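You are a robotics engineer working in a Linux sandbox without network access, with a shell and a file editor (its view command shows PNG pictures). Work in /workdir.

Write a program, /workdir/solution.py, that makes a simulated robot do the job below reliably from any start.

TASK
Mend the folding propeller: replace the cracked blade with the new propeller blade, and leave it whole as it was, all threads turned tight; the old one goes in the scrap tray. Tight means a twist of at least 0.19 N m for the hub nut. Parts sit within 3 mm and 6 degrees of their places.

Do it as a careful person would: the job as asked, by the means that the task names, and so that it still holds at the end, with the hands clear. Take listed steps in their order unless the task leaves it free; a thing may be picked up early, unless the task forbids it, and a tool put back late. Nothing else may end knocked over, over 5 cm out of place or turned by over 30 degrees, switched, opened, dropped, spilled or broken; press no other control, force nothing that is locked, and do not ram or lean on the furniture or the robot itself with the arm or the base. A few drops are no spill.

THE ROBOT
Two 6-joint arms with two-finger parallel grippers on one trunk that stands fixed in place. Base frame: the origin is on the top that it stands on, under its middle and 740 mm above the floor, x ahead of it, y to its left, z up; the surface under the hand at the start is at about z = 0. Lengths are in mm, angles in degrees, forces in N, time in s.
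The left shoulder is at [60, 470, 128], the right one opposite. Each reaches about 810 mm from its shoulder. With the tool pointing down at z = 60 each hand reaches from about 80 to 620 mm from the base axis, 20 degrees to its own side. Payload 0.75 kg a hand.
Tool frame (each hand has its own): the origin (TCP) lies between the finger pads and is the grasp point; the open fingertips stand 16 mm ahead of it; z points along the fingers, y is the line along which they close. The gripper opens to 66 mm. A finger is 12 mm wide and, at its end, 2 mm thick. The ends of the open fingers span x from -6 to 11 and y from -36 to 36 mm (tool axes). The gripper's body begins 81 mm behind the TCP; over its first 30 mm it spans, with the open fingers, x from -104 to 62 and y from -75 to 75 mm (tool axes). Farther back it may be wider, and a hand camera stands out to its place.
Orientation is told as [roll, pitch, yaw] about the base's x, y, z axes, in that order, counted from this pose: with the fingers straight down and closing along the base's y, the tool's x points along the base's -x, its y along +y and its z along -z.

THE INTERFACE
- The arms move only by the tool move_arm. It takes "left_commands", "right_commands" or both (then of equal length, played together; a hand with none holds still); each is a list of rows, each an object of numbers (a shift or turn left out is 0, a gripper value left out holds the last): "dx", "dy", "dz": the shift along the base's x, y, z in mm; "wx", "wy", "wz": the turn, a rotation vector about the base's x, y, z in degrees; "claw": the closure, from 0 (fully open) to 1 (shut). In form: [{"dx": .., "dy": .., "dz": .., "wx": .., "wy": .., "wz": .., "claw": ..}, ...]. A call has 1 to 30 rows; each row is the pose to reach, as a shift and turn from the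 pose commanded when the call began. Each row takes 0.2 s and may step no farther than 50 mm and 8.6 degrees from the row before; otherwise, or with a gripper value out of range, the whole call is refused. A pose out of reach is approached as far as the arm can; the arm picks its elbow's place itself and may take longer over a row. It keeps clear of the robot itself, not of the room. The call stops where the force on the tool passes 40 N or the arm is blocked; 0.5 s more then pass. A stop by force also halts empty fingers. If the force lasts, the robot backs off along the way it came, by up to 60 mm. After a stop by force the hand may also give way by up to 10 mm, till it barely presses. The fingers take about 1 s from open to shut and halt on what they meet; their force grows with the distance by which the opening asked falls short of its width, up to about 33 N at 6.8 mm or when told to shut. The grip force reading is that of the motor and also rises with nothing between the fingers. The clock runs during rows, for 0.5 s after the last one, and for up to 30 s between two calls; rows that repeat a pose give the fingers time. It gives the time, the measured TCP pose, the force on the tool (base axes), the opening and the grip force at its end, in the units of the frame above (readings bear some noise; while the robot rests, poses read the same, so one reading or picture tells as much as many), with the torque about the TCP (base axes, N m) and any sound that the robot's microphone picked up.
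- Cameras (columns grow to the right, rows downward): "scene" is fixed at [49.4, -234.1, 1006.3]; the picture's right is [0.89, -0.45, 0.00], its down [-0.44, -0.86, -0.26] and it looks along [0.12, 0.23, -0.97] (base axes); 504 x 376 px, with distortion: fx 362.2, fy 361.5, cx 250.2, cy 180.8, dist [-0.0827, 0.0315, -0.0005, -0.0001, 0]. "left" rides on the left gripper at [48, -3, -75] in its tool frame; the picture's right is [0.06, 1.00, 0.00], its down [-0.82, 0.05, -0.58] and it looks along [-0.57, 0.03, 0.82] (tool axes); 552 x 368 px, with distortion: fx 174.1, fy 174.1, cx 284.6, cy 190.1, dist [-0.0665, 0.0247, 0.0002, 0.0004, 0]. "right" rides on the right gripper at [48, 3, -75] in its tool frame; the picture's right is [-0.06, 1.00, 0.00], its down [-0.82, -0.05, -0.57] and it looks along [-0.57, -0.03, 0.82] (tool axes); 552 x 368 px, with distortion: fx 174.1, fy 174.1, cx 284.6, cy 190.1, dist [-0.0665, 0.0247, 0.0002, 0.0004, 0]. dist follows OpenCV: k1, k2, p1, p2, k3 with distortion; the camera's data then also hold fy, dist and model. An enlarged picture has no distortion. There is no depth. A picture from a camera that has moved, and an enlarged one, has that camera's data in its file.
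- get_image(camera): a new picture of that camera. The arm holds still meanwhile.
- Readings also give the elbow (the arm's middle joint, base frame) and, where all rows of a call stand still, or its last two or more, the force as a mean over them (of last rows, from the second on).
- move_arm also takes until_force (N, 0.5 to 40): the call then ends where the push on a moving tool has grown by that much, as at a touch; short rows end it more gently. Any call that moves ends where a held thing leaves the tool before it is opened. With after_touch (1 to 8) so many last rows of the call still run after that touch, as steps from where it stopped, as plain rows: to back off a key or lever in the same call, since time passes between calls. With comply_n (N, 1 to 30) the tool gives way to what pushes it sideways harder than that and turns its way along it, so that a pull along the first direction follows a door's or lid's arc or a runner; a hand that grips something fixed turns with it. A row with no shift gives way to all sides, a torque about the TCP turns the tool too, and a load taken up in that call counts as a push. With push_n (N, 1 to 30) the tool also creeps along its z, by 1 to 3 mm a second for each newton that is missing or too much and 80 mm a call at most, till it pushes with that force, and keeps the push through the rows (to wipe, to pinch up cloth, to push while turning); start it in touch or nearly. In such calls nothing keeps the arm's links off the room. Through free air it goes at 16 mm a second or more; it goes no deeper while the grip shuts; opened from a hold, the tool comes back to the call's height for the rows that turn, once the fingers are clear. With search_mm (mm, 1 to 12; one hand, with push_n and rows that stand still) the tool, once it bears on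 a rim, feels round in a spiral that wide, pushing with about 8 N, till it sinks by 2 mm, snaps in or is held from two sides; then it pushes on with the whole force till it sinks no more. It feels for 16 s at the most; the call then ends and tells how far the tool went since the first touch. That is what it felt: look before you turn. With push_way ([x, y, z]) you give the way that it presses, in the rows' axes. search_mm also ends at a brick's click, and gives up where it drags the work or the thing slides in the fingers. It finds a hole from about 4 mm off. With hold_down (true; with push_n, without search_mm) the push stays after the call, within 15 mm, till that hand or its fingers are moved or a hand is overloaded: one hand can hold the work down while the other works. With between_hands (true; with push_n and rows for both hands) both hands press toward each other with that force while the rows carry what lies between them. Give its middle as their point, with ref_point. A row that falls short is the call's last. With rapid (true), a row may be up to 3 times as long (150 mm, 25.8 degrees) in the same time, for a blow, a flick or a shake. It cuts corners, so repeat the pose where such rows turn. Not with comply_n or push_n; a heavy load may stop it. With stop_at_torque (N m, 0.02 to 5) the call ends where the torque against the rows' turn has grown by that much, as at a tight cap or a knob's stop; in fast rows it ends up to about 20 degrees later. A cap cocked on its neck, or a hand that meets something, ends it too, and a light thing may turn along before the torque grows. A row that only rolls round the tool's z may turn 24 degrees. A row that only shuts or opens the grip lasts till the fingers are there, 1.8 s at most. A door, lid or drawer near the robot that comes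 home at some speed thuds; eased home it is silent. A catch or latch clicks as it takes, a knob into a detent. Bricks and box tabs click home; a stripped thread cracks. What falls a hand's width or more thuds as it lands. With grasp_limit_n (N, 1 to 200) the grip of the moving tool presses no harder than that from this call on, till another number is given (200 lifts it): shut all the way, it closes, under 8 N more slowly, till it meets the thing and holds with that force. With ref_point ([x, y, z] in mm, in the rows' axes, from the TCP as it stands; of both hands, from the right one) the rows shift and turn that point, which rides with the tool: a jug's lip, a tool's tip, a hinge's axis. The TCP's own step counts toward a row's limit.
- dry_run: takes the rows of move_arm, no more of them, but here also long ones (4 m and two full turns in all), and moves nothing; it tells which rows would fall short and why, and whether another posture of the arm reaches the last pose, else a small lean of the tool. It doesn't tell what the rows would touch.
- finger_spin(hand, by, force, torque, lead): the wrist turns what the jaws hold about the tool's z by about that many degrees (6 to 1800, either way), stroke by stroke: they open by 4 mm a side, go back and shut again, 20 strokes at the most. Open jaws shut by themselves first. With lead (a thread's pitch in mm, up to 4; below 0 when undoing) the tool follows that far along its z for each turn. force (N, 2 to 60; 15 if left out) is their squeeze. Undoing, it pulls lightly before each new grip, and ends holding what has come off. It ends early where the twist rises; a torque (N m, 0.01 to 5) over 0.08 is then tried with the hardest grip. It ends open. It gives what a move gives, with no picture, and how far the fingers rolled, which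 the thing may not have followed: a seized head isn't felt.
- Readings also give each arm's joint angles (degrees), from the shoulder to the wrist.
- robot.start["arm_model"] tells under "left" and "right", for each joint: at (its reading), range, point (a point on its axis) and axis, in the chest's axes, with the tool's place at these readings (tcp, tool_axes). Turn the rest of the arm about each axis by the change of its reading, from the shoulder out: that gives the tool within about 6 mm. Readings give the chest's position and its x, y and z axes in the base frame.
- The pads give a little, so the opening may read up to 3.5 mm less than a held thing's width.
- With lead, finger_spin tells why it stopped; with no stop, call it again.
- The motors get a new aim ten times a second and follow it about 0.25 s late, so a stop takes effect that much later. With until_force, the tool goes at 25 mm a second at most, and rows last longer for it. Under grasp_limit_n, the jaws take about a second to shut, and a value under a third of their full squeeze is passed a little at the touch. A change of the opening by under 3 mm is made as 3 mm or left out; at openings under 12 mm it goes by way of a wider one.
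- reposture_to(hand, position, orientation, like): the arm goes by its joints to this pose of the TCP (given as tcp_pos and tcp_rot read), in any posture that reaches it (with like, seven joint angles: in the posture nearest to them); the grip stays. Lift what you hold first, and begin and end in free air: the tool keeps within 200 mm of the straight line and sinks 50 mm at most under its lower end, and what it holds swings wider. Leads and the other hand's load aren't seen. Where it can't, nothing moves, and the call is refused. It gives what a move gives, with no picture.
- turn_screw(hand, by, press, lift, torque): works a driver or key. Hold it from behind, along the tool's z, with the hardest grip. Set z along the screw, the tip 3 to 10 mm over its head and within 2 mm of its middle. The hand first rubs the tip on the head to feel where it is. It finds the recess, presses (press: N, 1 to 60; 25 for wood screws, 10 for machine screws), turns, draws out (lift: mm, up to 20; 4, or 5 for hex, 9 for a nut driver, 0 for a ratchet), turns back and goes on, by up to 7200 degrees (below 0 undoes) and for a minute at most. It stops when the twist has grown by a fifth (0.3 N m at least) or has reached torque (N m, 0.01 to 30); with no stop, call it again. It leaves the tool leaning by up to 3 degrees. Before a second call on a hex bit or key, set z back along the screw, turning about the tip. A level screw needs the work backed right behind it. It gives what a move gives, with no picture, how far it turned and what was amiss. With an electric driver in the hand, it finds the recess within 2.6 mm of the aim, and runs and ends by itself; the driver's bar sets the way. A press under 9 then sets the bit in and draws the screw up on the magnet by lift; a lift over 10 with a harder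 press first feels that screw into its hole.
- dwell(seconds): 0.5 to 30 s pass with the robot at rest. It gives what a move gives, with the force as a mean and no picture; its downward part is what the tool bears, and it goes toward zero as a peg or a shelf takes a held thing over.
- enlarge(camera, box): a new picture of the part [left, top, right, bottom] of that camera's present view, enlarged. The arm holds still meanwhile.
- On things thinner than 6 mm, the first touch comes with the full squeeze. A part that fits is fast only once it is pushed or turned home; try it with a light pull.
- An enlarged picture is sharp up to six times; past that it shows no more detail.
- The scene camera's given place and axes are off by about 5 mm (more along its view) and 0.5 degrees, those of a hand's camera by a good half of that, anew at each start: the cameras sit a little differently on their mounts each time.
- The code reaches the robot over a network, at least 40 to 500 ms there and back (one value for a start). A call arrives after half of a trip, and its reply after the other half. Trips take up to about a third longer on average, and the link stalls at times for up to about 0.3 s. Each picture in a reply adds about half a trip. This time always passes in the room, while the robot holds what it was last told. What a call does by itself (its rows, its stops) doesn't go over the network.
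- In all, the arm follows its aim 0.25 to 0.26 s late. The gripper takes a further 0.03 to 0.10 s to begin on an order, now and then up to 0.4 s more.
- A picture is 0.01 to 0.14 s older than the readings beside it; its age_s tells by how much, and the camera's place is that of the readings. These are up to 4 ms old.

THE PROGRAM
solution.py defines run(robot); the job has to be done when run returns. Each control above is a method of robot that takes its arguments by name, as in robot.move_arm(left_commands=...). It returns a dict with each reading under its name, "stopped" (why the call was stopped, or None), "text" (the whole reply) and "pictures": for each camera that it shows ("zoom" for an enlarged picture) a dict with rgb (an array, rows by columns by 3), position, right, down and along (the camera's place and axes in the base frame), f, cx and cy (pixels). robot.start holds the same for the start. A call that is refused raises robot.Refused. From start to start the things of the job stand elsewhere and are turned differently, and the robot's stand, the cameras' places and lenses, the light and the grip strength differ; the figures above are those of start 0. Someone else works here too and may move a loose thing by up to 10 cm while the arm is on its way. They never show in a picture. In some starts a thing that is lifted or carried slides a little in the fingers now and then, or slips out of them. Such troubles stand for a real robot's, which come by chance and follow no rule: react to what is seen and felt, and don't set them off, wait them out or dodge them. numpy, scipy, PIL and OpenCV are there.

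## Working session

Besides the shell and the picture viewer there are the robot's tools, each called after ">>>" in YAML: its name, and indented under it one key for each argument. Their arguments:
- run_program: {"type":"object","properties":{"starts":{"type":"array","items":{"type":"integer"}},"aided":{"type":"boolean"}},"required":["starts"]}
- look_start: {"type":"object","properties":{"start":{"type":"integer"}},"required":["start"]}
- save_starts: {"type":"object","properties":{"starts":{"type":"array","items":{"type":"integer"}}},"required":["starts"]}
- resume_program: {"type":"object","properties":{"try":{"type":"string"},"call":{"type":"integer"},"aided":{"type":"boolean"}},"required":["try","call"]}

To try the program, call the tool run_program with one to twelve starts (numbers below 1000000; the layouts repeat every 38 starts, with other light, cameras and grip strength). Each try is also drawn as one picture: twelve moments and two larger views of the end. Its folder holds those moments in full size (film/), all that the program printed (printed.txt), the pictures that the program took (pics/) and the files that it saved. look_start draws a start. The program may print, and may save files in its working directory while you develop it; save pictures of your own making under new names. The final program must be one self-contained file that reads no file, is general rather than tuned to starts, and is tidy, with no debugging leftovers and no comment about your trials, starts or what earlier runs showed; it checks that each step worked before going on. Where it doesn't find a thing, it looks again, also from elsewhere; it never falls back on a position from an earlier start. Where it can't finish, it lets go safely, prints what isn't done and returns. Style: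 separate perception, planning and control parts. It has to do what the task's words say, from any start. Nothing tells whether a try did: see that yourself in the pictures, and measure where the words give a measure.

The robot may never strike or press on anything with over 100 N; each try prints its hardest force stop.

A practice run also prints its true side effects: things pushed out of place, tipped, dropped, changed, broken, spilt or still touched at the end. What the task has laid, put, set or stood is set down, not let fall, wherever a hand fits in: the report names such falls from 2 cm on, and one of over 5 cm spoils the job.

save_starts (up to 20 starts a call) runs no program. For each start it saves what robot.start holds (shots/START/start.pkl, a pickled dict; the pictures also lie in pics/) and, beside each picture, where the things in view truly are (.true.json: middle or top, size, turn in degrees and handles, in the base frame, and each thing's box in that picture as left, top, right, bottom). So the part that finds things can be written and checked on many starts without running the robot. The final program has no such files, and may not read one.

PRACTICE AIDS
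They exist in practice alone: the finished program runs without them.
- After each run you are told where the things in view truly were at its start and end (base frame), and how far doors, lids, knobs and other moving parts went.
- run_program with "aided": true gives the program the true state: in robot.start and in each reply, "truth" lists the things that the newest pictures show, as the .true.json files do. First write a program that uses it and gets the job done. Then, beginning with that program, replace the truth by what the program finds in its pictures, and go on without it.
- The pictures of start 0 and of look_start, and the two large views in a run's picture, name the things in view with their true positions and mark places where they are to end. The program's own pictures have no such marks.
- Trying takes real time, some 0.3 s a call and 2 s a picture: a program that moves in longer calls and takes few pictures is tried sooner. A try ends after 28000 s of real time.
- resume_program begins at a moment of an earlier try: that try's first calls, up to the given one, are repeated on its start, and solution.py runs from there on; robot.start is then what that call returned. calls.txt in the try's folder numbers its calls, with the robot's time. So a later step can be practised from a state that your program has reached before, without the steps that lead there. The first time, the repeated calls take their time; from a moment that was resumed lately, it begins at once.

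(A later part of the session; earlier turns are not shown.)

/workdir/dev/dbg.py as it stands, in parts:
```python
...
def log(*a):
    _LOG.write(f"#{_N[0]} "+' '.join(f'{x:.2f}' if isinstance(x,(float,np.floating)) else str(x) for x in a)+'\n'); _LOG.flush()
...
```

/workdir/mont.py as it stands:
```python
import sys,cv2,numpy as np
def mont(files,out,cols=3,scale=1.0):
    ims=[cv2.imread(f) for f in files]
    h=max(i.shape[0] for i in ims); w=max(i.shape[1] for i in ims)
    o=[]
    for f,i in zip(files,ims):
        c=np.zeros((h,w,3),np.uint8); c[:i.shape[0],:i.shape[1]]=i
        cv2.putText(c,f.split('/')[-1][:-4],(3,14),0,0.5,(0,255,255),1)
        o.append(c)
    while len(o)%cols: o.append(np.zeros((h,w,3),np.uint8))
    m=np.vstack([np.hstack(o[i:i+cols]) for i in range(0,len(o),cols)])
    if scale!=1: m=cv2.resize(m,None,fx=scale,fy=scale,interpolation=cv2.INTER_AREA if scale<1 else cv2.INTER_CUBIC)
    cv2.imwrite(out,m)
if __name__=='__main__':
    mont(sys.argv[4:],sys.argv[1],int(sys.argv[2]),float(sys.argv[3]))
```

```bash
cd /workdir; for r in 0 1 3 5 6 9 10 33 34 28; do echo "== $r"; grep "twists" runs/021_start$r/log.txt | tail -2| cut -c1-220; grep -c twists runs/021_start$r/log.txt; grep "heard" runs/021_start$r/log.txt | tr '\n' ' '; echo; done; echo == 33; grep -B10 -A25 TROUBLE runs/021_start33/log.txt | grep -v truth| cut -c1-190 | head -40
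```

```text
== 0
#379 twists [0.   0.   0.12 0.07 0.09 0.06 0.1  0.03 0.04 0.05 0.03 0.08 0.06] w 24.10
#392 twists [0.   0.   0.03 0.14 0.2  0.27 0.31 0.36 0.38] w 24.50
2
#38 heard: pop #182 heard: thud #427 heard: snap 
== 1
#387 twists [ 0.    0.    0.07  0.15  0.09  0.11  0.13 -0.01  0.01  0.07  0.1   0.08  0.04] w 24.80
#407 twists [0.   0.   0.07 0.09 0.06 0.06 0.06 0.02 0.01 0.11 0.27 0.2  0.39 0.32 0.45 0.36] w 24.20
2
#36 heard: pop 
== 3
#353 twists [0.   0.   0.03 0.01 0.03 0.1  0.03 0.11 0.13 0.12 0.07 0.05 0.03] w 24.10
#369 twists [0.   0.   0.07 0.16 0.11 0.1  0.28 0.28 0.38 0.31 0.37 0.36] w 24.60
2
#33 heard: pop #409 heard: snap 
== 5
#395 twists [0.   0.   0.1  0.07 0.05 0.01 0.06 0.05 0.06 0.09 0.18 0.12 0.19 0.2  0.32 0.26] w 24.10
#404 twists [0.   0.   0.15 0.38 0.39] w 24.10
4
#37 heard: pop #452 heard: snap 
== 6
#377 twists [0.   0.   0.12 0.12 0.06 0.08 0.11 0.12 0.16 0.02 0.02 0.01 0.13 0.02] w 24.30
#402 twists [0.   0.   0.16 0.02 0.13 0.17 0.12 0.21 0.26 0.18 0.3  0.36 0.3  0.33 0.33 0.32 0.27 0.2  0.32 0.44 0.41] w 24.30
2
#35 heard: pop #452 heard: snap 
== 9
#390 twists [0.   0.   0.07 0.06 0.07 0.06 0.02 0.06 0.12 0.1  0.11 0.02 0.1 ] w 24.60
#408 twists [0.   0.   0.07 0.04 0.03 0.03 0.07 0.13 0.18 0.25 0.25 0.31 0.37 0.4 ] w 24.20
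2
#35 heard: pop #491 heard: snap 
== 10
#335 twists [ 0.    0.    0.05  0.07 -0.01  0.04  0.08  0.1   0.08  0.11  0.23  0.16  0.15  0.22  0.19  0.31] w 24.80
#343 twists [0.   0.   0.37 0.34] w 24.10
2
#37 heard: pop #384 heard: snap 
== 33
#376 twists [ 0.    0.    0.11 -0.03  0.04  0.07  0.09  0.1   0.09  0.07  0.15  0.16  0.07] w 24.30
#389 twists [0.   0.   0.24 0.24 0.31 0.36 0.29 0.44 0.42] w 24.30
2
#35 heard: pop #428 heard: snap 
== 34
#355 twists [0.   0.   0.03 0.02 0.05 0.02 0.1  0.06 0.07 0.07 0.07 0.13 0.11] w 24.60
#367 twists [0.   0.   0.26 0.26 0.33 0.28 0.38 0.36] w 24.20
2
#35 heard: pop #415 heard: snap 
== 28
#325 twists [ 0.    0.    0.13  0.    0.09 -0.01  0.04  0.08  0.03  0.09  0.06  0.08  0.18] w 24.70
#347 twists [ 0.    0.    0.03 -0.03  0.09  0.07  0.07  0.12  0.09  0.21  0.26  0.27  0.39  0.29  0.37  0.33  0.47  0.38] w 24.20
2
#36 heard: pop #409 heard: snap 
== 33
#215 slid left [213.37 -92.25  67.15  -0.32 -13.47 -88.95] F [-1.0, -2.0, 5.3] T [0.34, 0.03, -0.08] w 17.60 g 33.20 t 292.80
#215    miss [ 0.41 -0.39  5.47  0.03 -0.96 -0.02]
#216 pressed left [213.15 -92.8   62.87   0.2  -13.62 -89.16] F [3.4, -9.9, 16.6] T [0.3, 0.37, -0.07] w 17.30 g 32.60 t 295.00
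#216    miss [ 0.44  0.21 -0.2   0.18 -0.45  0.07]
#221 bearing [ 0.15  0.2   0.54  0.06 -0.02 -0.04] 0.93 534 [0.03 0.09 0.07 0.14 0.07 0.04]
#221 seat new blade (45.0,) [-0.17  0.01 44.17 -0.15 -0.05 -0.13] 0.51 206
#221 ===== fit the clamp bar 298.60
#225 find clamp bar [0.88, 0.59, 0.5]
#225    fit [ 123.96 -128.69   -0.46   -0.3     0.88   89.52] 0.95 193
#229 close clamp bar [ 123.96 -128.69   -0.46   -0.3     0.88   89.52] [0. 0. 0. 0. 0. 0.] 0.00 0 [4.  4.  3.  1.5 1.5 3. ]
#229 TROUBLE the clamp bar is not where it was 314.80
#237 find clamp bar [0.83, 0.68, 0.57]
#237    fit [  31.38 -115.13   -0.73    0.02    0.12   89.76] 0.99 157
#237    fit [  31.48 -121.22   -0.43   -0.01   -0.07   89.71] 0.70 120
#240 find clamp bar [0.9, 0.61, 0.55]
#240    fit [  30.84 -116.92   -0.13   -0.16    0.95   89.47] 0.98 198
#244 close clamp bar [  30.72 -116.63    0.03   -0.6     1.1    89.54] [-0.12  0.29  0.15 -0.16 -0.44  0.07] 0.93 377 [0.09 0.05 0.17 0.36 0.67 0.07]
#248 shut on clamp bar right [  30.63 -113.99   16.73   -0.63    1.19   89.5 ] F [-0.6, 6.1, -0.4] T [-0.39, -0.06, 0.06] w 23.40 g 33.30 t 338.20
#251 load clamp bar [ 2.48 -0.04 16.69 -0.14 -0.86 -0.07] [ 0.19 -0.04 -0.06 -0.12 -0.76 -0.04] 0.79 249 [0.04 0.07 0.1  0.58 0.21 0.05]
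#254 load clamp bar [ 2.36 -0.16 16.71  0.54 -0.06 -0.04] [-0.12 -0.12  0.01  0.68  0.8   0.04] 0.75 242 [0.04 0.07 0.12 0.55 0.24 0.05]
#254 bearing [ 0.74 -0.4  -0.27  0.18  0.05  0.  ] 0.92 394 [0.04 0.12 0.15 0.13 0.1  0.05]
#257 load clamp bar [ 2.26 -0.2  16.76  0.85 -0.03 -0.04] [-0.1  -0.04  0.06  0.31  0.03  0.  ] 0.78 251 [0.04 0.07 0.11 0.56 0.23 0.05]
```

```bash
cd /workdir; for r in 0 3 5 6 10 33 34 28; do echo "== $r"; sed -n '/press the spinner/,$p' runs/021_start$r/log.txt | grep "line up\|slid\|pressed\|miss\|heard\|seat " | cut -c1-130 | awk '/pressed|slid/{match($0,/F \[[^]]*\]/); printf "%s %s %s", $1,$2,substr($0,RSTART,RLENGTH); next} {print}'; done
```

```text
== 0
#422 line up [ 0.25 -0.38 -0.15  0.04 -0.26 -0.19]
#425 slid F [-0.1, -2.1, 3.5]#425    miss [ 0.04  0.45  1.7   0.1  -0.27  0.22]
#426 pressed F [2.4, 6.7, 18.1]#426    miss [ 0.01 -0.33 -1.2  -0.11  0.2  -0.25]
#427 heard: snap
#427 pressed F [-0.8, 1.6, 22.7]#427    miss [ 0.17 -0.03 -0.04 -0.41 -0.    0.03]
#432 seat spinner (62.0,) [-0.16  0.04 61.67  0.26 -0.1  -0.  ] 0.68 212
== 3
#404 line up [-0.09 -0.04 -1.11  0.01  0.31  0.15]
#407 slid F [1.2, -4.9, 6.0]#407    miss [-0.71 -1.25  2.53  0.49  0.21  0.12]
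#408 pressed F [3.1, -5.3, 13.9]#408    miss [ 0.22  0.16 -0.4   0.17  0.03 -0.  ]
#409 heard: snap
#409 pressed F [2.4, -5.8, 21.9]#409    miss [ 0.16 -0.04  0.51  0.27  0.14  0.08]
#414 seat spinner (62.0,) [-0.14  0.04 61.82 -0.07 -0.21  0.  ] 0.64 200
== 5
#441 line up [ 0.06 -0.93  0.55 -0.62 -0.5  -0.09]
#447 line up [ 0.12  0.5   0.27 -0.18 -0.49  0.09]
#450 slid F [4.2, -18.6, 2.0]#450    miss [ 0.64  0.08 -0.27  0.28 -0.18 -0.06]
#451 pressed F [0.4, 0.4, 11.3]#451    miss [ 0.74  0.24 -1.11  0.07  0.14 -0.15]
#452 heard: snap
#452 pressed F [0.8, -6.0, 20.8]#452    miss [ 0.37 -0.01 -0.33  0.17  0.04 -0.07]
#457 seat spinner (62.0,) [-0.13 -0.01 61.61 -0.29 -0.33  0.  ] 0.71 225
== 6
#440 line up [ 0.79  0.83 -1.13  0.7   0.59  0.07]
#446 line up [ 0.34 -0.25  0.42 -0.01  0.33 -0.26]
#449 slid F [0.3, -1.2, 5.5]#449    miss [-0.15 -1.69  2.09  0.67 -0.34  0.3 ]
#450 pressed F [2.1, 0.8, 23.0]#450    miss [-0.06 -1.05 -3.51  0.47  0.13  0.24]
#451 pressed F [-0.9, 4.6, 19.9]#451    miss [0.02 1.8  2.24 0.78 0.33 0.06]
#452 heard: snap
#452 pressed F [-3.5, 8.5, 25.8]#452    miss [-0.03  0.76  3.64  0.48  0.22  0.16]
#457 seat spinner (62.0,) [-0.08  0.11 62.24 -0.33 -0.12  0.  ] 0.62 202
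== 10
#371 line up [ 0.69  0.4  -0.78 -0.15  0.14 -0.18]
#379 line up [-0.17 -0.46 -1.2  -0.32  0.7   0.27]
#382 slid F [0.3, 1.3, 5.4]#382    miss [-1.14  0.3   1.55 -0.36  0.07 -0.4 ]
#383 pressed F [0.7, 0.6, 12.8]#383    miss [-0.33 -0.58  0.35 -0.56  0.06 -0.01]
#384 heard: snap
#384 pressed F [-1.6, -7.2, 14.1]#384    miss [ 0.26 -0.87  1.55 -0.59  0.46 -0.1 ]
#389 seat spinner (62.0,) [-0.01  0.01 62.06  0.4  -0.05 -0.  ] 0.64 204
== 33
#422 line up [-0.36  0.3   0.27 -0.01 -0.27  0.03]
#425 slid F [1.2, 3.2, 6.3]#425    miss [ 0.09  0.9   1.84 -0.93  0.26 -0.02]
#426 pressed F [-2.2, -6.2, 10.0]#426    miss [ 0.35  0.28 -0.76 -0.35  0.43  0.01]
#427 pressed F [-8.0, -20.2, 11.3]#427    miss [-0.17 -1.02 -0.4  -0.44  0.04 -0.08]
#428 heard: snap
#428 pressed F [-2.0, -6.6, 26.7]#428    miss [ 0.23 -0.16  0.49 -0.54  0.03  0.01]
#433 seat spinner (62.0,) [-0.13  0.01 62.49 -0.3  -0.05  0.  ] 0.63 199
== 34
#402 line up [-0.83 -0.5   0.6  -0.8   0.99  0.04]
#409 line up [-0.3  -0.32 -0.53 -0.2   0.6   0.2 ]
#412 slid F [0.5, 1.7, 4.8]#412    miss [ 1.65  0.46  0.79 -0.21 -0.44 -0.21]
#413 pressed F [2.1, 2.1, 16.7]#413    miss [ 1.69 -0.25 -3.32 -0.47  0.08  0.27]
#414 pressed F [-1.0, -1.6, 25.1]#414    miss [ 1.53 -1.33 -2.72 -0.87  0.2   0.09]
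#415 heard: snap
#415 pressed F [-5.1, -10.7, 21.8]#415    miss [-0.27 -1.68  4.95 -0.28  0.18 -0.21]
#420 seat spinner (62.0,) [-0.   -0.14 62.83  0.29  0.   -0.  ] 0.53 172
== 28
#380 line up [-0.17  1.04 -1.94  0.38  0.35  0.12]
#388 line up [-0.59  0.46 -1.05  0.4   0.42 -0.09]
#396 line up [-1.05 -0.69 -1.4  -0.27  0.46 -0.1 ]
#404 line up [ 0.16  0.92 -1.18  0.25  0.32 -0.14]
#407 slid F [0.5, -3.4, 5.4]#407    miss [ 0.25 -0.02  1.54 -0.13 -0.32  0.04]
#408 pressed F [0.9, -1.3, 14.0]#408    miss [ 0.22  0.14 -0.9   0.06 -0.03 -0.01]
#409 heard: snap
#409 pressed F [-0.7, 1.5, 23.0]#409    miss [ 0.52 -0.01  0.55  0.28  0.15  0.05]
#414 seat spinner (62.0,) [-0.15  0.02 61.95  0.03 -0.26 -0.  ] 0.64 202
```

```bash
cd /workdir; for r in 0 1 3 5 6 7 9 10 33 34 28; do echo "== $r"; sed -n '/fit the new blade/,/turn the hub nut/p' runs/021_start$r/log.txt | grep "=====\|line up\|slid\|pressed\|miss\|heard\|seat " | cut -c1-130 | awk '/pressed|slid/{match($0,/F \[[^]]*\]/); printf "%s %s %s", $1,$2,substr($0,RSTART,RLENGTH); next} {print}'; done
```

```text
== 0
#162 ===== fit the new blade 236.40
#182 heard: thud
#218 line up [ 0.15 -0.22 -0.76 -0.9  -0.33  0.12]
#221 slid F [7.9, -23.5, 0.0]#221    miss [ 0.25 -0.22  1.23 -0.71 -0.14  0.07]
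#222 pressed F [5.0, -16.2, 8.3]#222    miss [-0.23  0.04 -0.38  0.4   0.2  -0.17]
#227 seat new blade (45.0,) [-0.33  0.1  44.51  0.14 -0.15 -0.  ] 0.52 204
#227 ===== fit the clamp bar 326.50
#258 line up [-0.9  -0.08  0.23  0.64  0.4   0.29]
#266 line up [0.57 0.76 1.87 0.21 0.18 0.04]
#274 line up [ 0.72 -1.57  0.74  0.29  0.2  -0.07]
#282 line up [-0.92 -0.1  -0.18  0.45  0.57 -0.38]
#285 slid F [-0.4, 2.9, 5.0]#285    miss [ 0.08  0.    1.18  0.34 -0.19 -0.23]
#286 pressed F [0.4, 3.1, 12.3]#286    miss [-0.    0.01  0.56 -0.08 -0.03 -0.05]
#291 seat clamp bar (53.0,) [ 0.17 -0.03 52.55 -0.59  0.01  0.05] 0.89 292
#291 ===== start the hub nut 388.20
#318 line up [ 0.35  0.07 -0.17  0.2  -0.27 -0.06]
#321 slid F [2.3, 2.3, 4.8]#321    miss [ 0.57  0.85  0.18  0.77 -0.27 -0.1 ]
#322 pressed F [2.3, 5.3, 17.3]#322    miss [ 0.18  0.43 -0.6   0.06  0.12  0.34]
#327 seat hub nut (69.1,) [ 0.03 -0.37 69.55  0.1  -0.07 -0.  ] 0.56 205
#327 ===== turn the hub nut tight 423.20
== 1
#162 ===== fit the new blade 236.70
#200 line up [ 0.09  0.59 -0.58 -1.18 -0.54 -0.06]
#203 slid F [4.2, -26.7, 1.9]#203    miss [ 0.03 -0.03  4.47  1.16 -0.28 -0.54]
#204 pressed F [-2.6, 22.2, 3.4]#204    miss [-0.2   0.31 -0.85  0.17 -0.16 -0.24]
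#209 seat new blade (45.0,) [-0.38 -0.56 46.17  0.06 -0.06 -0.2 ] 0.73 254
#209 ===== fit the clamp bar 301.30
#241 line up [-0.57  1.3  -0.08 -0.71 -0.45 -0.2 ]
#249 line up [ 0.56 -0.23  0.23  0.04 -1.33  0.14]
#254 line up [-0.07  0.29 -0.51 -0.21 -1.22  0.1 ]
#257 slid F [3.4, -14.7, 5.5]#257    miss [ 0.63 -1.65 -4.42  0.34 -1.26 -0.03]
#267 line up [ 0.8  -1.24 -0.49 -0.72 -2.03  0.16]
#275 line up [-0.23  1.28 -1.47 -0.07  0.41 -0.13]
#283 line up [ 0.45  1.27 -2.62  0.18  0.2   0.44]
#288 line up [-0.04 -0.65  0.63 -0.22  0.68 -0.19]
#291 slid F [-0.4, -3.9, 6.0]#291    miss [ 1.    0.18  0.58  0.2  -0.21  0.37]
#292 pressed F [-1.2, -3.8, 10.9]#292    miss [ 0.11  0.56 -0.92  0.65 -0.2  -0.38]
#297 seat clamp bar (53.0,) [-0.23  0.2  52.78  0.52 -0.32  0.14] 0.84 297
#297 ===== start the hub nut 376.30
#324 line up [ 0.1  -0.14 -1.08 -1.11 -0.12 -0.14]
#327 slid F [3.7, -20.4, 0.6]#327    miss [-0.   -0.01 -0.35 -0.72 -0.03  0.18]
#328 pressed F [0.4, -6.8, 15.2]#328    miss [-0.33  0.11 -0.96  0.04 -0.07 -0.4 ]
#333 seat hub nut (69.1,) [ 0.18 -0.03 70.    0.54  0.17  0.  ] 0.46 170
#333 ===== turn the hub nut tight 412.60
== 3
#157 ===== fit the new blade 247.90
#193 line up [ 0.09  1.7  -2.47  0.13 -0.3  -0.07]
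#201 line up [-0.86  0.27  0.3   0.13  0.22 -0.28]
#207 line up [ 0.02  0.18  0.05  0.19 -0.18 -0.18]
#210 slid F [-1.9, 9.5, 2.0]#210    miss [ 0.06 -0.45  6.49 -0.41 -0.43  0.08]
#211 pressed F [4.6, -10.5, 18.3]#211    miss [-0.09  0.33  0.4  -0.24  0.17  0.15]
#216 seat new blade (45.0,) [-0.14 -0.54 45.99  0.07 -0.24 -0.29] 0.77 272
#216 ===== fit the clamp bar 320.10
#243 line up [-0.22  0.4   0.46  0.2  -0.11  0.1 ]
#246 slid F [1.8, 0.4, 5.0]#246    miss [-0.12  0.35  1.48  0.34 -0.09 -0.01]
#247 pressed F [1.7, -2.2, 13.2]#247    miss [-0.06 -0.08  0.39  0.38  0.19 -0.37]
#252 seat clamp bar (53.0,) [ 0.26 -0.42 52.67  0.24  0.14  0.39] 0.94 325
#252 ===== start the hub nut 358.80
#284 line up [-0.63  0.73 -0.34  0.84  0.33 -0.07]
#291 line up [-0.24  0.18  0.16  0.51  0.3  -0.28]
#294 slid F [0.7, 1.2, 4.1]#294    miss [ 0.77 -1.    0.75 -0.1  -0.02 -0.13]
#295 pressed F [1.5, -6.1, 17.4]#295    miss [ 0.16 -1.04 -1.39 -0.01  0.12 -0.03]
#296 pressed F [0.9, -1.2, 22.3]#296    miss [ 0.13 -0.8  -1.    0.19  0.14  0.05]
#301 seat hub nut (69.1,) [-0.17  0.17 69.47 -0.05 -0.15  0.  ] 0.65 238
#301 ===== turn the hub nut tight 408.30
== 5
#156 ===== fit the new blade 243.40
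#191 line up [ 0.7  -1.93  0.23  0.24 -1.63 -0.85]
#194 line up [ 0.48  0.58  0.59  3.69 -0.23 -1.06]
#202 line up [-0.06  0.63 -1.82  2.1  -0.22 -0.24]
#210 line up [ 0.52  0.66  0.72 -0.15 -0.83  0.23]
#213 slid F [2.8, -17.2, 1.2]#213    miss [-0.07 -0.19  3.06  0.17 -0.25  0.4 ]
#214 pressed F [2.1, -16.6, 19.7]#214    miss [-0.03 -0.39 -1.12  0.16  0.05  0.11]
#219 seat new blade (45.0,) [-0.04  0.37 44.93 -0.4  -0.14 -0.39] 0.82 251
#219 ===== fit the clamp bar 322.30
#257 line up [ 0.1   0.52  0.67  0.66 -0.04  0.34]
#260 slid F [-2.3, 14.9, -2.4]#260    miss [ 0.27 -0.79  0.78  0.26  0.14 -0.02]
#261 pressed F [-0.5, -7.3, 15.1]#261    miss [ 0.46 -0.36  0.88  0.15 -0.11 -0.19]
#266 seat clamp bar (53.0,) [-0.02  0.4  52.75  0.38  0.04  0.23] 0.90 299
#266 ===== start the hub nut 372.00
#292 line up [ 0.11 -0.63 -1.55 -0.26 -0.13  0.  ]
#300 line up [-0.   -0.59  0.78 -0.3   0.01 -0.19]
#303 slid F [-0.5, -2.5, 7.1]#303    miss [-0.05 -0.22  1.27  0.31 -0.31  0.35]
#304 pressed F [1.2, -8.9, 17.8]#304    miss [-0.05 -0.51 -1.13  0.19  0.2   0.17]
#309 seat hub nut (69.1,) [-0.01  0.15 69.64  0.03  0.04  0.  ] 0.56 206
#309 ===== turn the hub nut tight 416.30
== 6
#156 ===== fit the new blade 269.20
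#190 line up [ 0.14  0.08 -1.01  2.68 -0.33 -0.07]
#198 line up [ 0.01 -2.44  0.26 -0.37  0.28 -0.2 ]
#202 line up [-0.11  0.71  0.76  2.13 -0.38 -0.07]
#210 line up [ 1.74 -0.25  0.58 -0.46 -1.43  0.04]
#213 slid F [0.8, -2.9, 6.5]#213    miss [ 0.23  0.5   4.2   0.59  0.35 -0.9 ]
#214 pressed F [-0.7, 3.0, 12.8]#214    miss [-0.1   0.23 -1.09  0.37  0.14  0.09]
#219 seat new blade (45.0,) [-0.29 -0.27 44.9  -0.46 -0.18 -0.17] 0.82 247
#219 ===== fit the clamp bar 358.80
#251 line up [-0.51 -0.24 -1.71  0.74 -0.05 -0.11]
#259 line up [-2.09  0.83  0.13  0.57  0.35  0.03]
#267 line up [-0.28  0.34  0.23  0.22  0.24  0.45]
#270 slid F [0.2, 0.9, 9.8]#270    miss [-0.34  1.12 -3.64  0.85 -0.01 -0.37]
#279 line up [ 0.1  -0.31 -0.24  0.22  0.14 -0.11]
#282 slid F [0.7, -2.0, 5.8]#282    miss [ 0.03  0.49  1.75  0.14  0.09 -0.01]
#283 pressed F [-2.2, 1.5, 13.9]#283    miss [ 0.3   0.68  0.8   0.07 -0.37  0.  ]
#288 seat clamp bar (53.0,) [-0.32 -0.3  52.69  0.25 -0.19  0.15] 0.97 317
#288 ===== start the hub nut 437.70
#315 line up [ 0.06 -0.44  0.28  0.36 -0.27 -0.08]
#318 slid F [0.6, -0.6, 6.3]#318    miss [-0.28 -0.11  0.75  0.26  0.12 -0.05]
#319 pressed F [0.9, 4.6, 16.3]#319    miss [-0.38 -0.42 -1.    0.26  0.3   0.19]
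#324 seat hub nut (69.1,) [ 0.12  0.09 69.85  0.03  0.32  0.  ] 0.62 228
#324 ===== turn the hub nut tight 482.40
== 7
#159 ===== fit the new blade 249.60
#190 line up [ 0.26 -0.33 -0.07 -0.26 -0.42 -0.  ]
#193 slid F [2.5, -4.1, 0.7]#193    miss [ 0.06  0.36 -2.71 -0.22  0.2  -0.11]
#203 line up [-0.27  0.05 -0.74  2.43 -0.93 -0.12]
#211 line up [-0.94 -0.25  0.85  0.42  0.52 -0.02]
#219 line up [ 0.09  1.14 -0.07  0.85 -0.11  0.18]
#227 line up [ 0.07 -3.14  1.22 -0.53  0.69 -0.14]
#230 slid F [-8.1, 29.7, 3.8]#230    miss [-0.04  1.23 -1.03 -3.56  0.01 -0.11]
#231 pressed F [5.0, -21.1, 8.0]#231    miss [-0.14  0.43 -0.49  0.24  0.41  0.06]
#236 seat new blade (45.0,) [ 0.16 -0.37 44.69 -0.25 -0.21 -0.52] 0.73 257
#236 ===== fit the clamp bar 343.00
#269 line up [ 0.61  0.35 -0.02 -0.02  0.3  -0.07]
#272 line up [-0.48 -0.17 -0.21  0.43  0.39  0.01]
#275 slid F [-4.5, 12.7, -1.5]#275    miss [ 0.2  -0.52  2.63 -0.56  0.15 -0.05]
#276 pressed F [-0.8, -0.1, 8.6]#276    miss [-0.22  0.17  0.29  0.07 -0.08 -0.05]
#281 seat clamp bar (53.0,) [ 0.36 -0.55 53.04  0.78  0.37  0.03] 0.88 307
#281 ===== start the hub nut 392.00
== 9
#157 ===== fit the new blade 247.60
#192 line up [-0.38 -1.83 -1.8  -0.53  1.37  0.15]
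#200 line up [-0.26  0.55 -1.77  0.59 -0.07  0.47]
#208 line up [-0.    0.84  0.84  0.86 -0.18 -0.08]
#216 line up [ 0.45  0.09  0.05  0.67 -0.41 -0.45]
#219 slid F [0.5, 1.2, 3.7]#219    miss [ 0.74  0.85 -2.53  0.87 -0.48  0.16]
#227 line up [-0.65  0.12 -1.2  -1.06  0.59  0.4 ]
#235 line up [-1.41  2.36 -0.01 -0.52  0.98 -0.06]
#243 line up [-0.05  0.52  0.05 -0.5  -0.8   0.16]
#246 slid F [8.3, -27.7, 1.6]#246    miss [ 0.44  0.07  0.87  0.16 -0.48 -0.12]
#247 pressed F [2.5, -6.0, 7.2]#247    miss [ 0.23  0.08  0.62  0.16  0.01 -0.09]
#252 seat new blade (45.0,) [-0.29 -0.04 46.76  0.21 -0.51 -0.24] 0.73 256
#252 ===== fit the clamp bar 355.30
#275 line up [-0.31  0.03  0.83 -0.22 -0.48  0.14]
#278 slid F [6.4, -16.5, 3.6]#278    miss [-0.42  0.47 -2.23  0.31 -0.05  0.15]
#279 pressed F [4.0, -10.7, 16.6]#279    miss [ 0.41  0.23  0.29  0.02  0.52 -0.24]
#284 seat clamp bar (53.0,) [-0.17 -0.48 52.74  0.95 -0.46  0.29] 0.84 295
#284 ===== start the hub nut 392.70
#314 line up [-0.1  -1.84 -0.53 -0.79 -0.31 -0.05]
#322 line up [-0.63 -0.13 -0.4  -0.12 -0.1   0.14]
#329 line up [-0.29 -0.39 -0.81 -0.48 -0.24 -0.15]
#332 slid F [6.1, -13.9, 2.5]#332    miss [-0.09  0.22  0.16  0.54  0.23  0.13]
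#333 pressed F [0.4, -2.6, 13.7]#333    miss [-0.04 -0.45 -0.87  0.15  0.12  0.03]
#338 seat hub nut (69.1,) [-0.26  0.49 69.97 -0.29  0.14 -0.  ] 0.52 191
#338 ===== turn the hub nut tight 447.40
== 10
#160 ===== fit the new blade 253.30
#194 line up [-0.3  -0.44  0.14 -0.56 -0.08 -0.15]
#197 slid F [3.5, -11.4, 1.0]#197    miss [ 0.47  0.78 -2.23  0.13 -0.19 -0.16]
#198 pressed F [3.0, -6.5, 18.6]#198    miss [-0.01  0.18 -0.03  0.24  0.08 -0.02]
#203 seat new blade (45.0,) [ 0.29  0.16 44.71 -0.43  0.3  -0.13] 0.65 255
#203 ===== fit the clamp bar 311.40
#234 line up [ 0.34 -0.16 -0.61 -0.47 -1.26 -0.02]
#237 slid F [-0.3, 1.7, 6.0]#237    miss [-0.62 -0.39  3.86 -0.12 -0.03  0.34]
#238 pressed F [3.4, 10.0, 14.9]#238    miss [-0.11 -0.63  0.93 -0.27  0.45 -0.38]
#243 seat clamp bar (53.0,) [ 0.34  0.66 52.49 -1.19 -0.16  0.42] 0.94 330
#243 ===== start the hub nut 363.00
#271 line up [ 0.47  0.21 -0.35 -0.16  0.03 -0.19]
#274 slid F [-1.6, -3.3, 3.0]#274    miss [ 0.36  0.88  2.74  0.39 -0.51  0.11]
#275 pressed F [3.0, 4.4, 17.4]#275    miss [ 0.05  0.2  -0.75 -0.17  0.15  0.21]
#280 seat hub nut (69.1,) [-0.06 -0.29 69.9   0.4  -0.09 -0.  ] 0.43 159
#280 ===== turn the hub nut tight 403.00
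== 33
#154 ===== fit the new blade 223.00
#188 line up [-1.07 -0.87  1.96 -0.34  0.86  0.15]
#196 line up [ 0.96 -0.46  1.4  -0.41  0.32  0.25]
#204 line up [ 0.67  0.63 -3.91 -0.35  0.33  0.01]
#212 line up [ 0.12  0.52 -0.63 -0.21  0.78 -0.33]
#215 slid F [-1.0, -2.0, 5.3]#215    miss [ 0.41 -0.39  5.47  0.03 -0.96 -0.02]
#216 pressed F [3.4, -9.9, 16.6]#216    miss [ 0.44  0.21 -0.2   0.18 -0.45  0.07]
#221 seat new blade (45.0,) [-0.17  0.01 44.17 -0.15 -0.05 -0.13] 0.51 206
#221 ===== fit the clamp bar 298.60
#262 line up [-0.04  0.07  0.41 -0.21 -0.12  0.07]
#265 slid F [1.5, 4.8, 5.8]#265    miss [ 0.23 -0.4   2.3   0.14  0.18 -0.  ]
#266 pressed F [3.6, 10.7, 15.7]#266    miss [-0.12 -0.77  0.73 -0.17 -0.06  0.07]
#271 seat clamp bar (53.0,) [ 0.24  0.79 52.51 -1.32 -0.04 -0.17] 0.93 324
#271 ===== start the hub nut 358.50
#306 line up [ 0.14  0.88  0.47  0.06 -0.18 -0.02]
#314 line up [ 0.4   0.04 -0.55  0.02 -0.3  -0.28]
#317 slid F [2.0, 3.9, 6.8]#317    miss [-0.46  0.41 -1.06  0.19  0.09  0.2 ]
#318 pressed F [3.4, 6.7, 16.4]#318    miss [ 0.51  0.52 -1.45  0.1   0.07 -0.27]
#319 pressed F [0.3, 1.4, 21.7]#319    miss [ 0.55 -0.3  -0.52 -0.62 -0.13  0.4 ]
#324 seat hub nut (69.1,) [-0.09 -0.35 70.35  0.66  0.   -0.  ] 0.46 169
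#324 ===== turn the hub nut tight 406.50
== 34
#157 ===== fit the new blade 266.60
#191 line up [ 1.13 -1.56  4.13 -0.23 -0.21 -0.  ]
#199 line up [ 0.4  -0.89  0.88  0.4  -0.21 -0.17]
#207 line up [ 0.53  3.35  0.7   1.32 -0.41 -0.15]
#215 line up [-0.39  1.59 -3.67  1.65 -0.37 -0.18]
#218 slid F [-5.4, 15.8, 0.1]#218    miss [ 0.32 -0.21  3.1  -0.88 -0.37 -0.51]
#219 pressed F [8.5, -25.6, 5.5]#219    miss [ 0.76 -0.68  0.29 -0.17  0.22  0.14]
#224 seat new blade (45.0,) [-0.22 -0.17 44.9  -0.62 -0.49 -0.19] 0.59 202
#224 ===== fit the clamp bar 349.80
#253 line up [-0.57 -0.42 -0.23 -0.29  0.34  0.15]
#258 line up [ 0.05 -0.38 -0.45 -0.53  0.2   0.37]
#261 slid F [0.7, 5.3, 6.1]#261    miss [ 0.27 -0.44  1.97 -0.46  0.24 -0.09]
#262 pressed F [-1.3, -0.1, 9.7]#262    miss [ 0.23 -0.54  1.19 -0.16  0.15 -0.13]
#267 seat clamp bar (53.0,) [-0.25  0.83 52.53 -1.58 -0.63  0.04] 0.93 327
#267 ===== start the hub nut 406.00
#294 line up [-0.03  0.45 -0.86  0.35 -0.03 -0.07]
#297 slid F [-0.8, 0.0, 4.2]#297    miss [0.46 0.28 3.02 0.27 0.04 0.01]
#298 pressed F [0.6, 5.6, 16.2]#298    miss [-0.16  0.02 -0.36 -0.13 -0.03  0.24]
#303 seat hub nut (69.1,) [ 0.04 -0.33 70.29  0.8   0.01  0.  ] 0.34 126
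#303 ===== turn the hub nut tight 447.20
== 28
#154 ===== fit the new blade 220.20
#188 line up [ 0.08 -0.14 -0.48  0.63 -0.27  0.34]
#191 slid F [1.0, -2.5, 4.3]#191    miss [ 0.22 -0.33  2.73  0.39 -0.22  0.14]
#192 pressed F [-0.5, 0.1, 11.7]#192    miss [ 0.38 -0.3   0.12  0.17  0.05 -0.16]
#197 seat new blade (45.0,) [-0.24  0.08 45.82  0.   -0.46 -0.05] 0.74 260
#197 ===== fit the clamp bar 273.60
#224 line up [-0.03  0.32 -0.06  0.15  0.25 -0.3 ]
#227 slid F [1.4, -3.7, 5.3]#227    miss [-0.21 -0.77  2.14 -0.07  0.02 -0.14]
#228 pressed F [2.4, -2.9, 16.2]#228    miss [ 0.34 -0.38  0.68  0.02  0.02  0.15]
#233 seat clamp bar (53.0,) [-0.03  0.3  52.68  0.27  0.16  0.3 ] 0.95 318
#233 ===== start the hub nut 308.50
#264 line up [-0.22  0.32  0.49 -0.96  0.03  0.09]
#267 slid F [7.5, -15.7, 0.5]#267    miss [ 0.71 -0.85 -1.5  -0.27 -0.19 -0.04]
#268 pressed F [-0.5, -2.2, 18.4]#268    miss [ 0.11 -0.59 -1.2  -0.25 -0.27  0.08]
#273 seat hub nut (69.1,) [-0.12  0.46 69.54 -0.38 -0.07  0.  ] 0.58 214
#273 ===== turn the hub nut tight 346.30
```

```bash
cd /workdir; cat > dev/slides.py <<'EOF'
import sys,re,glob
import numpy as np
for d in sys.argv[1:]:
    last=None
    for l in open(d+'/log.txt'):
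        if '=====' in l: step=l.split('=====')[1].strip()
        m=re.match(r'#(\d+) load ([a-z ]+) \[([^]]*)\] \[([^]]*)\] (\S+)',l)
        if m:
            g=np.array(m[4].split(),float)
            if np.abs(g[:3]).max()>2.0 or np.abs(g[3:]).max()>3: print(d,m[1],m[2],g,m[5],'|',step,'| after',last)
        if re.match(r'#\d+ (shut|lifted|slid|pressed|down|line|load|close)',l): last=l.split()[1]
EOF
python3 dev/slides.py runs/021_* runs/019_*; sed -n '/fit the new/,/slid/p' runs/021_start5/log.txt | grep "load\|truth\|shut\|close" | cut -c1-150
```

```text
runs/021_start0 154 cracked blade [ 2.08  0.06 -0.45 -0.01 -1.35 -0.15] 0.91 | put the cracked blade in the scrap tray 196.90 | after load
runs/021_start0 206 new blade [-4.32  0.    0.85 -0.38  1.69  0.08] 0.63 | fit the new blade 236.40 | after load
runs/021_start1 154 cracked blade [ 5.42  0.13  0.38 -0.07 -1.05 -0.26] 0.96 | put the cracked blade in the scrap tray 190.20 | after load
runs/021_start2 174 cracked blade [-3.48 -0.4  -8.9  -0.28 -7.2   0.45] 0.67 | put the cracked blade in the scrap tray 215.00 | after lifted
runs/021_start2 221 cracked blade [ 0.37  0.05  3.39  0.31  7.24 -0.13] 0.76 | put the cracked blade in the scrap tray 215.00 | after load
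runs/021_start28 146 cracked blade [ 2.15 -0.17  0.06 -0.2  -0.11  0.55] 0.85 | put the cracked blade in the scrap tray 178.60 | after load
runs/021_start34 149 cracked blade [ 2.44 -0.11  0.17 -0.17 -0.05  0.16] 0.94 | put the cracked blade in the scrap tray 220.70 | after load
runs/021_start34 207 new blade [-2.33  0.09  0.79  0.15 -0.38 -0.1 ] 0.62 | fit the new blade 266.60 | after line
runs/021_start5 194 new blade [-0.49 -0.04  0.05  0.51 -3.31 -0.86] 0.52 | fit the new blade 243.40 | after line
runs/021_start6 190 new blade [-0.34 -0.08 -0.46  0.53 -3.26  0.05] 0.46 | fit the new blade 269.20 | after load
runs/021_start6 213 new blade [-0.48  0.15  2.02 -0.28 -1.1  -0.88] 0.67 | fit the new blade 269.20 | after line
runs/021_start7 185 new blade [ 0.07 -0.13 -0.56  0.82 -3.23  0.05] 0.47 | fit the new blade 249.60 | after load
runs/021_start7 230 new blade [-0.02  0.03  0.89  0.06  3.69  0.09] 0.60 | fit the new blade 249.60 | after line
runs/021_start9 269 clamp bar [ 0.46 -0.13  2.12  0.49  3.61 -0.08] 0.68 | fit the clamp bar 355.30 | after load
runs/021_start9 470 spinner [ 0.54  0.31 -2.33 -0.18 -6.48  0.06] 0.46 | press the spinner on 574.60 | after pressed
runs/021_start9 473 spinner [-2.03  0.06 -1.13 -0.5  -6.16 -0.01] 0.70 | press the spinner on 574.60 | after load
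runs/019_start8 154 cracked blade [-0.08 -0.34  1.09  1.48 -5.82 -1.33] 0.60 | scrap 231.10 | after lifted
runs/019_start8 159 cracked blade [ 0.67  0.25 -0.59 -1.27  5.23  1.33] 0.79 | scrap 231.10 | after load
#168 close new blade [ 45.99 275.78  28.07  -0.29   0.82   8.65] [ 0.22  0.26  0.91 -0.25  0.71 -0.11] 0.94 350 [0.04 0.03 0.25 0.35 0.16 0.05]
#173 shut on new blade left [ 65.44 279.31  45.1   -0.22   0.86   8.37] F [2.5, -7.0, 0.2] T [-0.09, 0.09, 0.04] w 16.40 g 32.70 t 280.30
#176 load new blade [19.06  0.05 18.07  0.24 -0.13  0.17] [-0.44  0.05  0.74  0.17 -0.08  0.45] 0.86 255 [0.03 0.03 0.14 0.32 0.14 0.08]
#179 load new blade [19.04  0.02 18.63  0.2  -0.26  0.14] [-0.01 -0.03  0.56 -0.04 -0.13 -0.03] 0.60 179 [0.06 0.05 0.19 0.48 0.87 0.46]
#182 load new blade [18.85 -0.12 18.46  1.18 -2.73 -0.61] [-0.2  -0.14 -0.17  0.98 -2.47 -0.73] 0.54 159 [0.1  0.05 0.21 0.53 1.01 0.31]
#191 load new blade [18.65 -0.28 18.26  2.67 -4.68 -1.33] [-0.2  -0.16 -0.19  1.45 -1.97 -0.62] 0.52 155 [0.12 0.06 0.21 0.61 1.17 0.34]
#194 load new blade [18.16 -0.32 18.32  3.28 -7.97 -2.26] [-0.49 -0.04  0.05  0.51 -3.31 -0.86] 0.52 153 [0.12 0.06 0.22 0.59 1.19 0.35]
#202 load new blade [ 17.82  -0.43  18.96   3.51 -10.58  -2.77] [-0.34 -0.11  0.65  0.11 -2.61 -0.47] 0.52 153 [0.11 0.07 0.22 0.61 1.03 0.31]
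#210 load new blade [ 17.61  -0.6   20.55   3.39 -11.05  -2.25] [-0.2  -0.17  1.58 -0.14 -0.46  0.5 ] 0.68 203 [0.08 0.07 0.22 0.6  0.65 0.19]
#213 load new blade [ 17.43  -0.72  21.66   3.38 -11.63  -1.61] [-0.19 -0.12  1.11 -0.03 -0.58  0.64] 0.74 221 [0.11 0.08 0.24 0.72 0.87 0.22]
```

```bash
cd /workdir; ls runs/021_start2/v15[0-9]* runs/021_start2/v16*.png; python3 mont.py /tmp/m.png 3 1 runs/021_start2/v155_bearing.png runs/021_start2/v157_seat.png runs/021_start2/v164_bearing.png runs/021_start2/v174_load.png runs/021_start9/v460_load.png runs/021_start9/v473_load.png
```

```text
runs/021_start2/v152_tray.pkl
runs/021_start2/v152_tray.png
runs/021_start2/v155_bearing.pkl
runs/021_start2/v155_bearing.png
runs/021_start2/v157_bearing.pkl
runs/021_start2/v157_bearing.png
runs/021_start2/v157_seat.pkl
runs/021_start2/v157_seat.png
runs/021_start2/v161_bearing.png
runs/021_start2/v164_bearing.png
```

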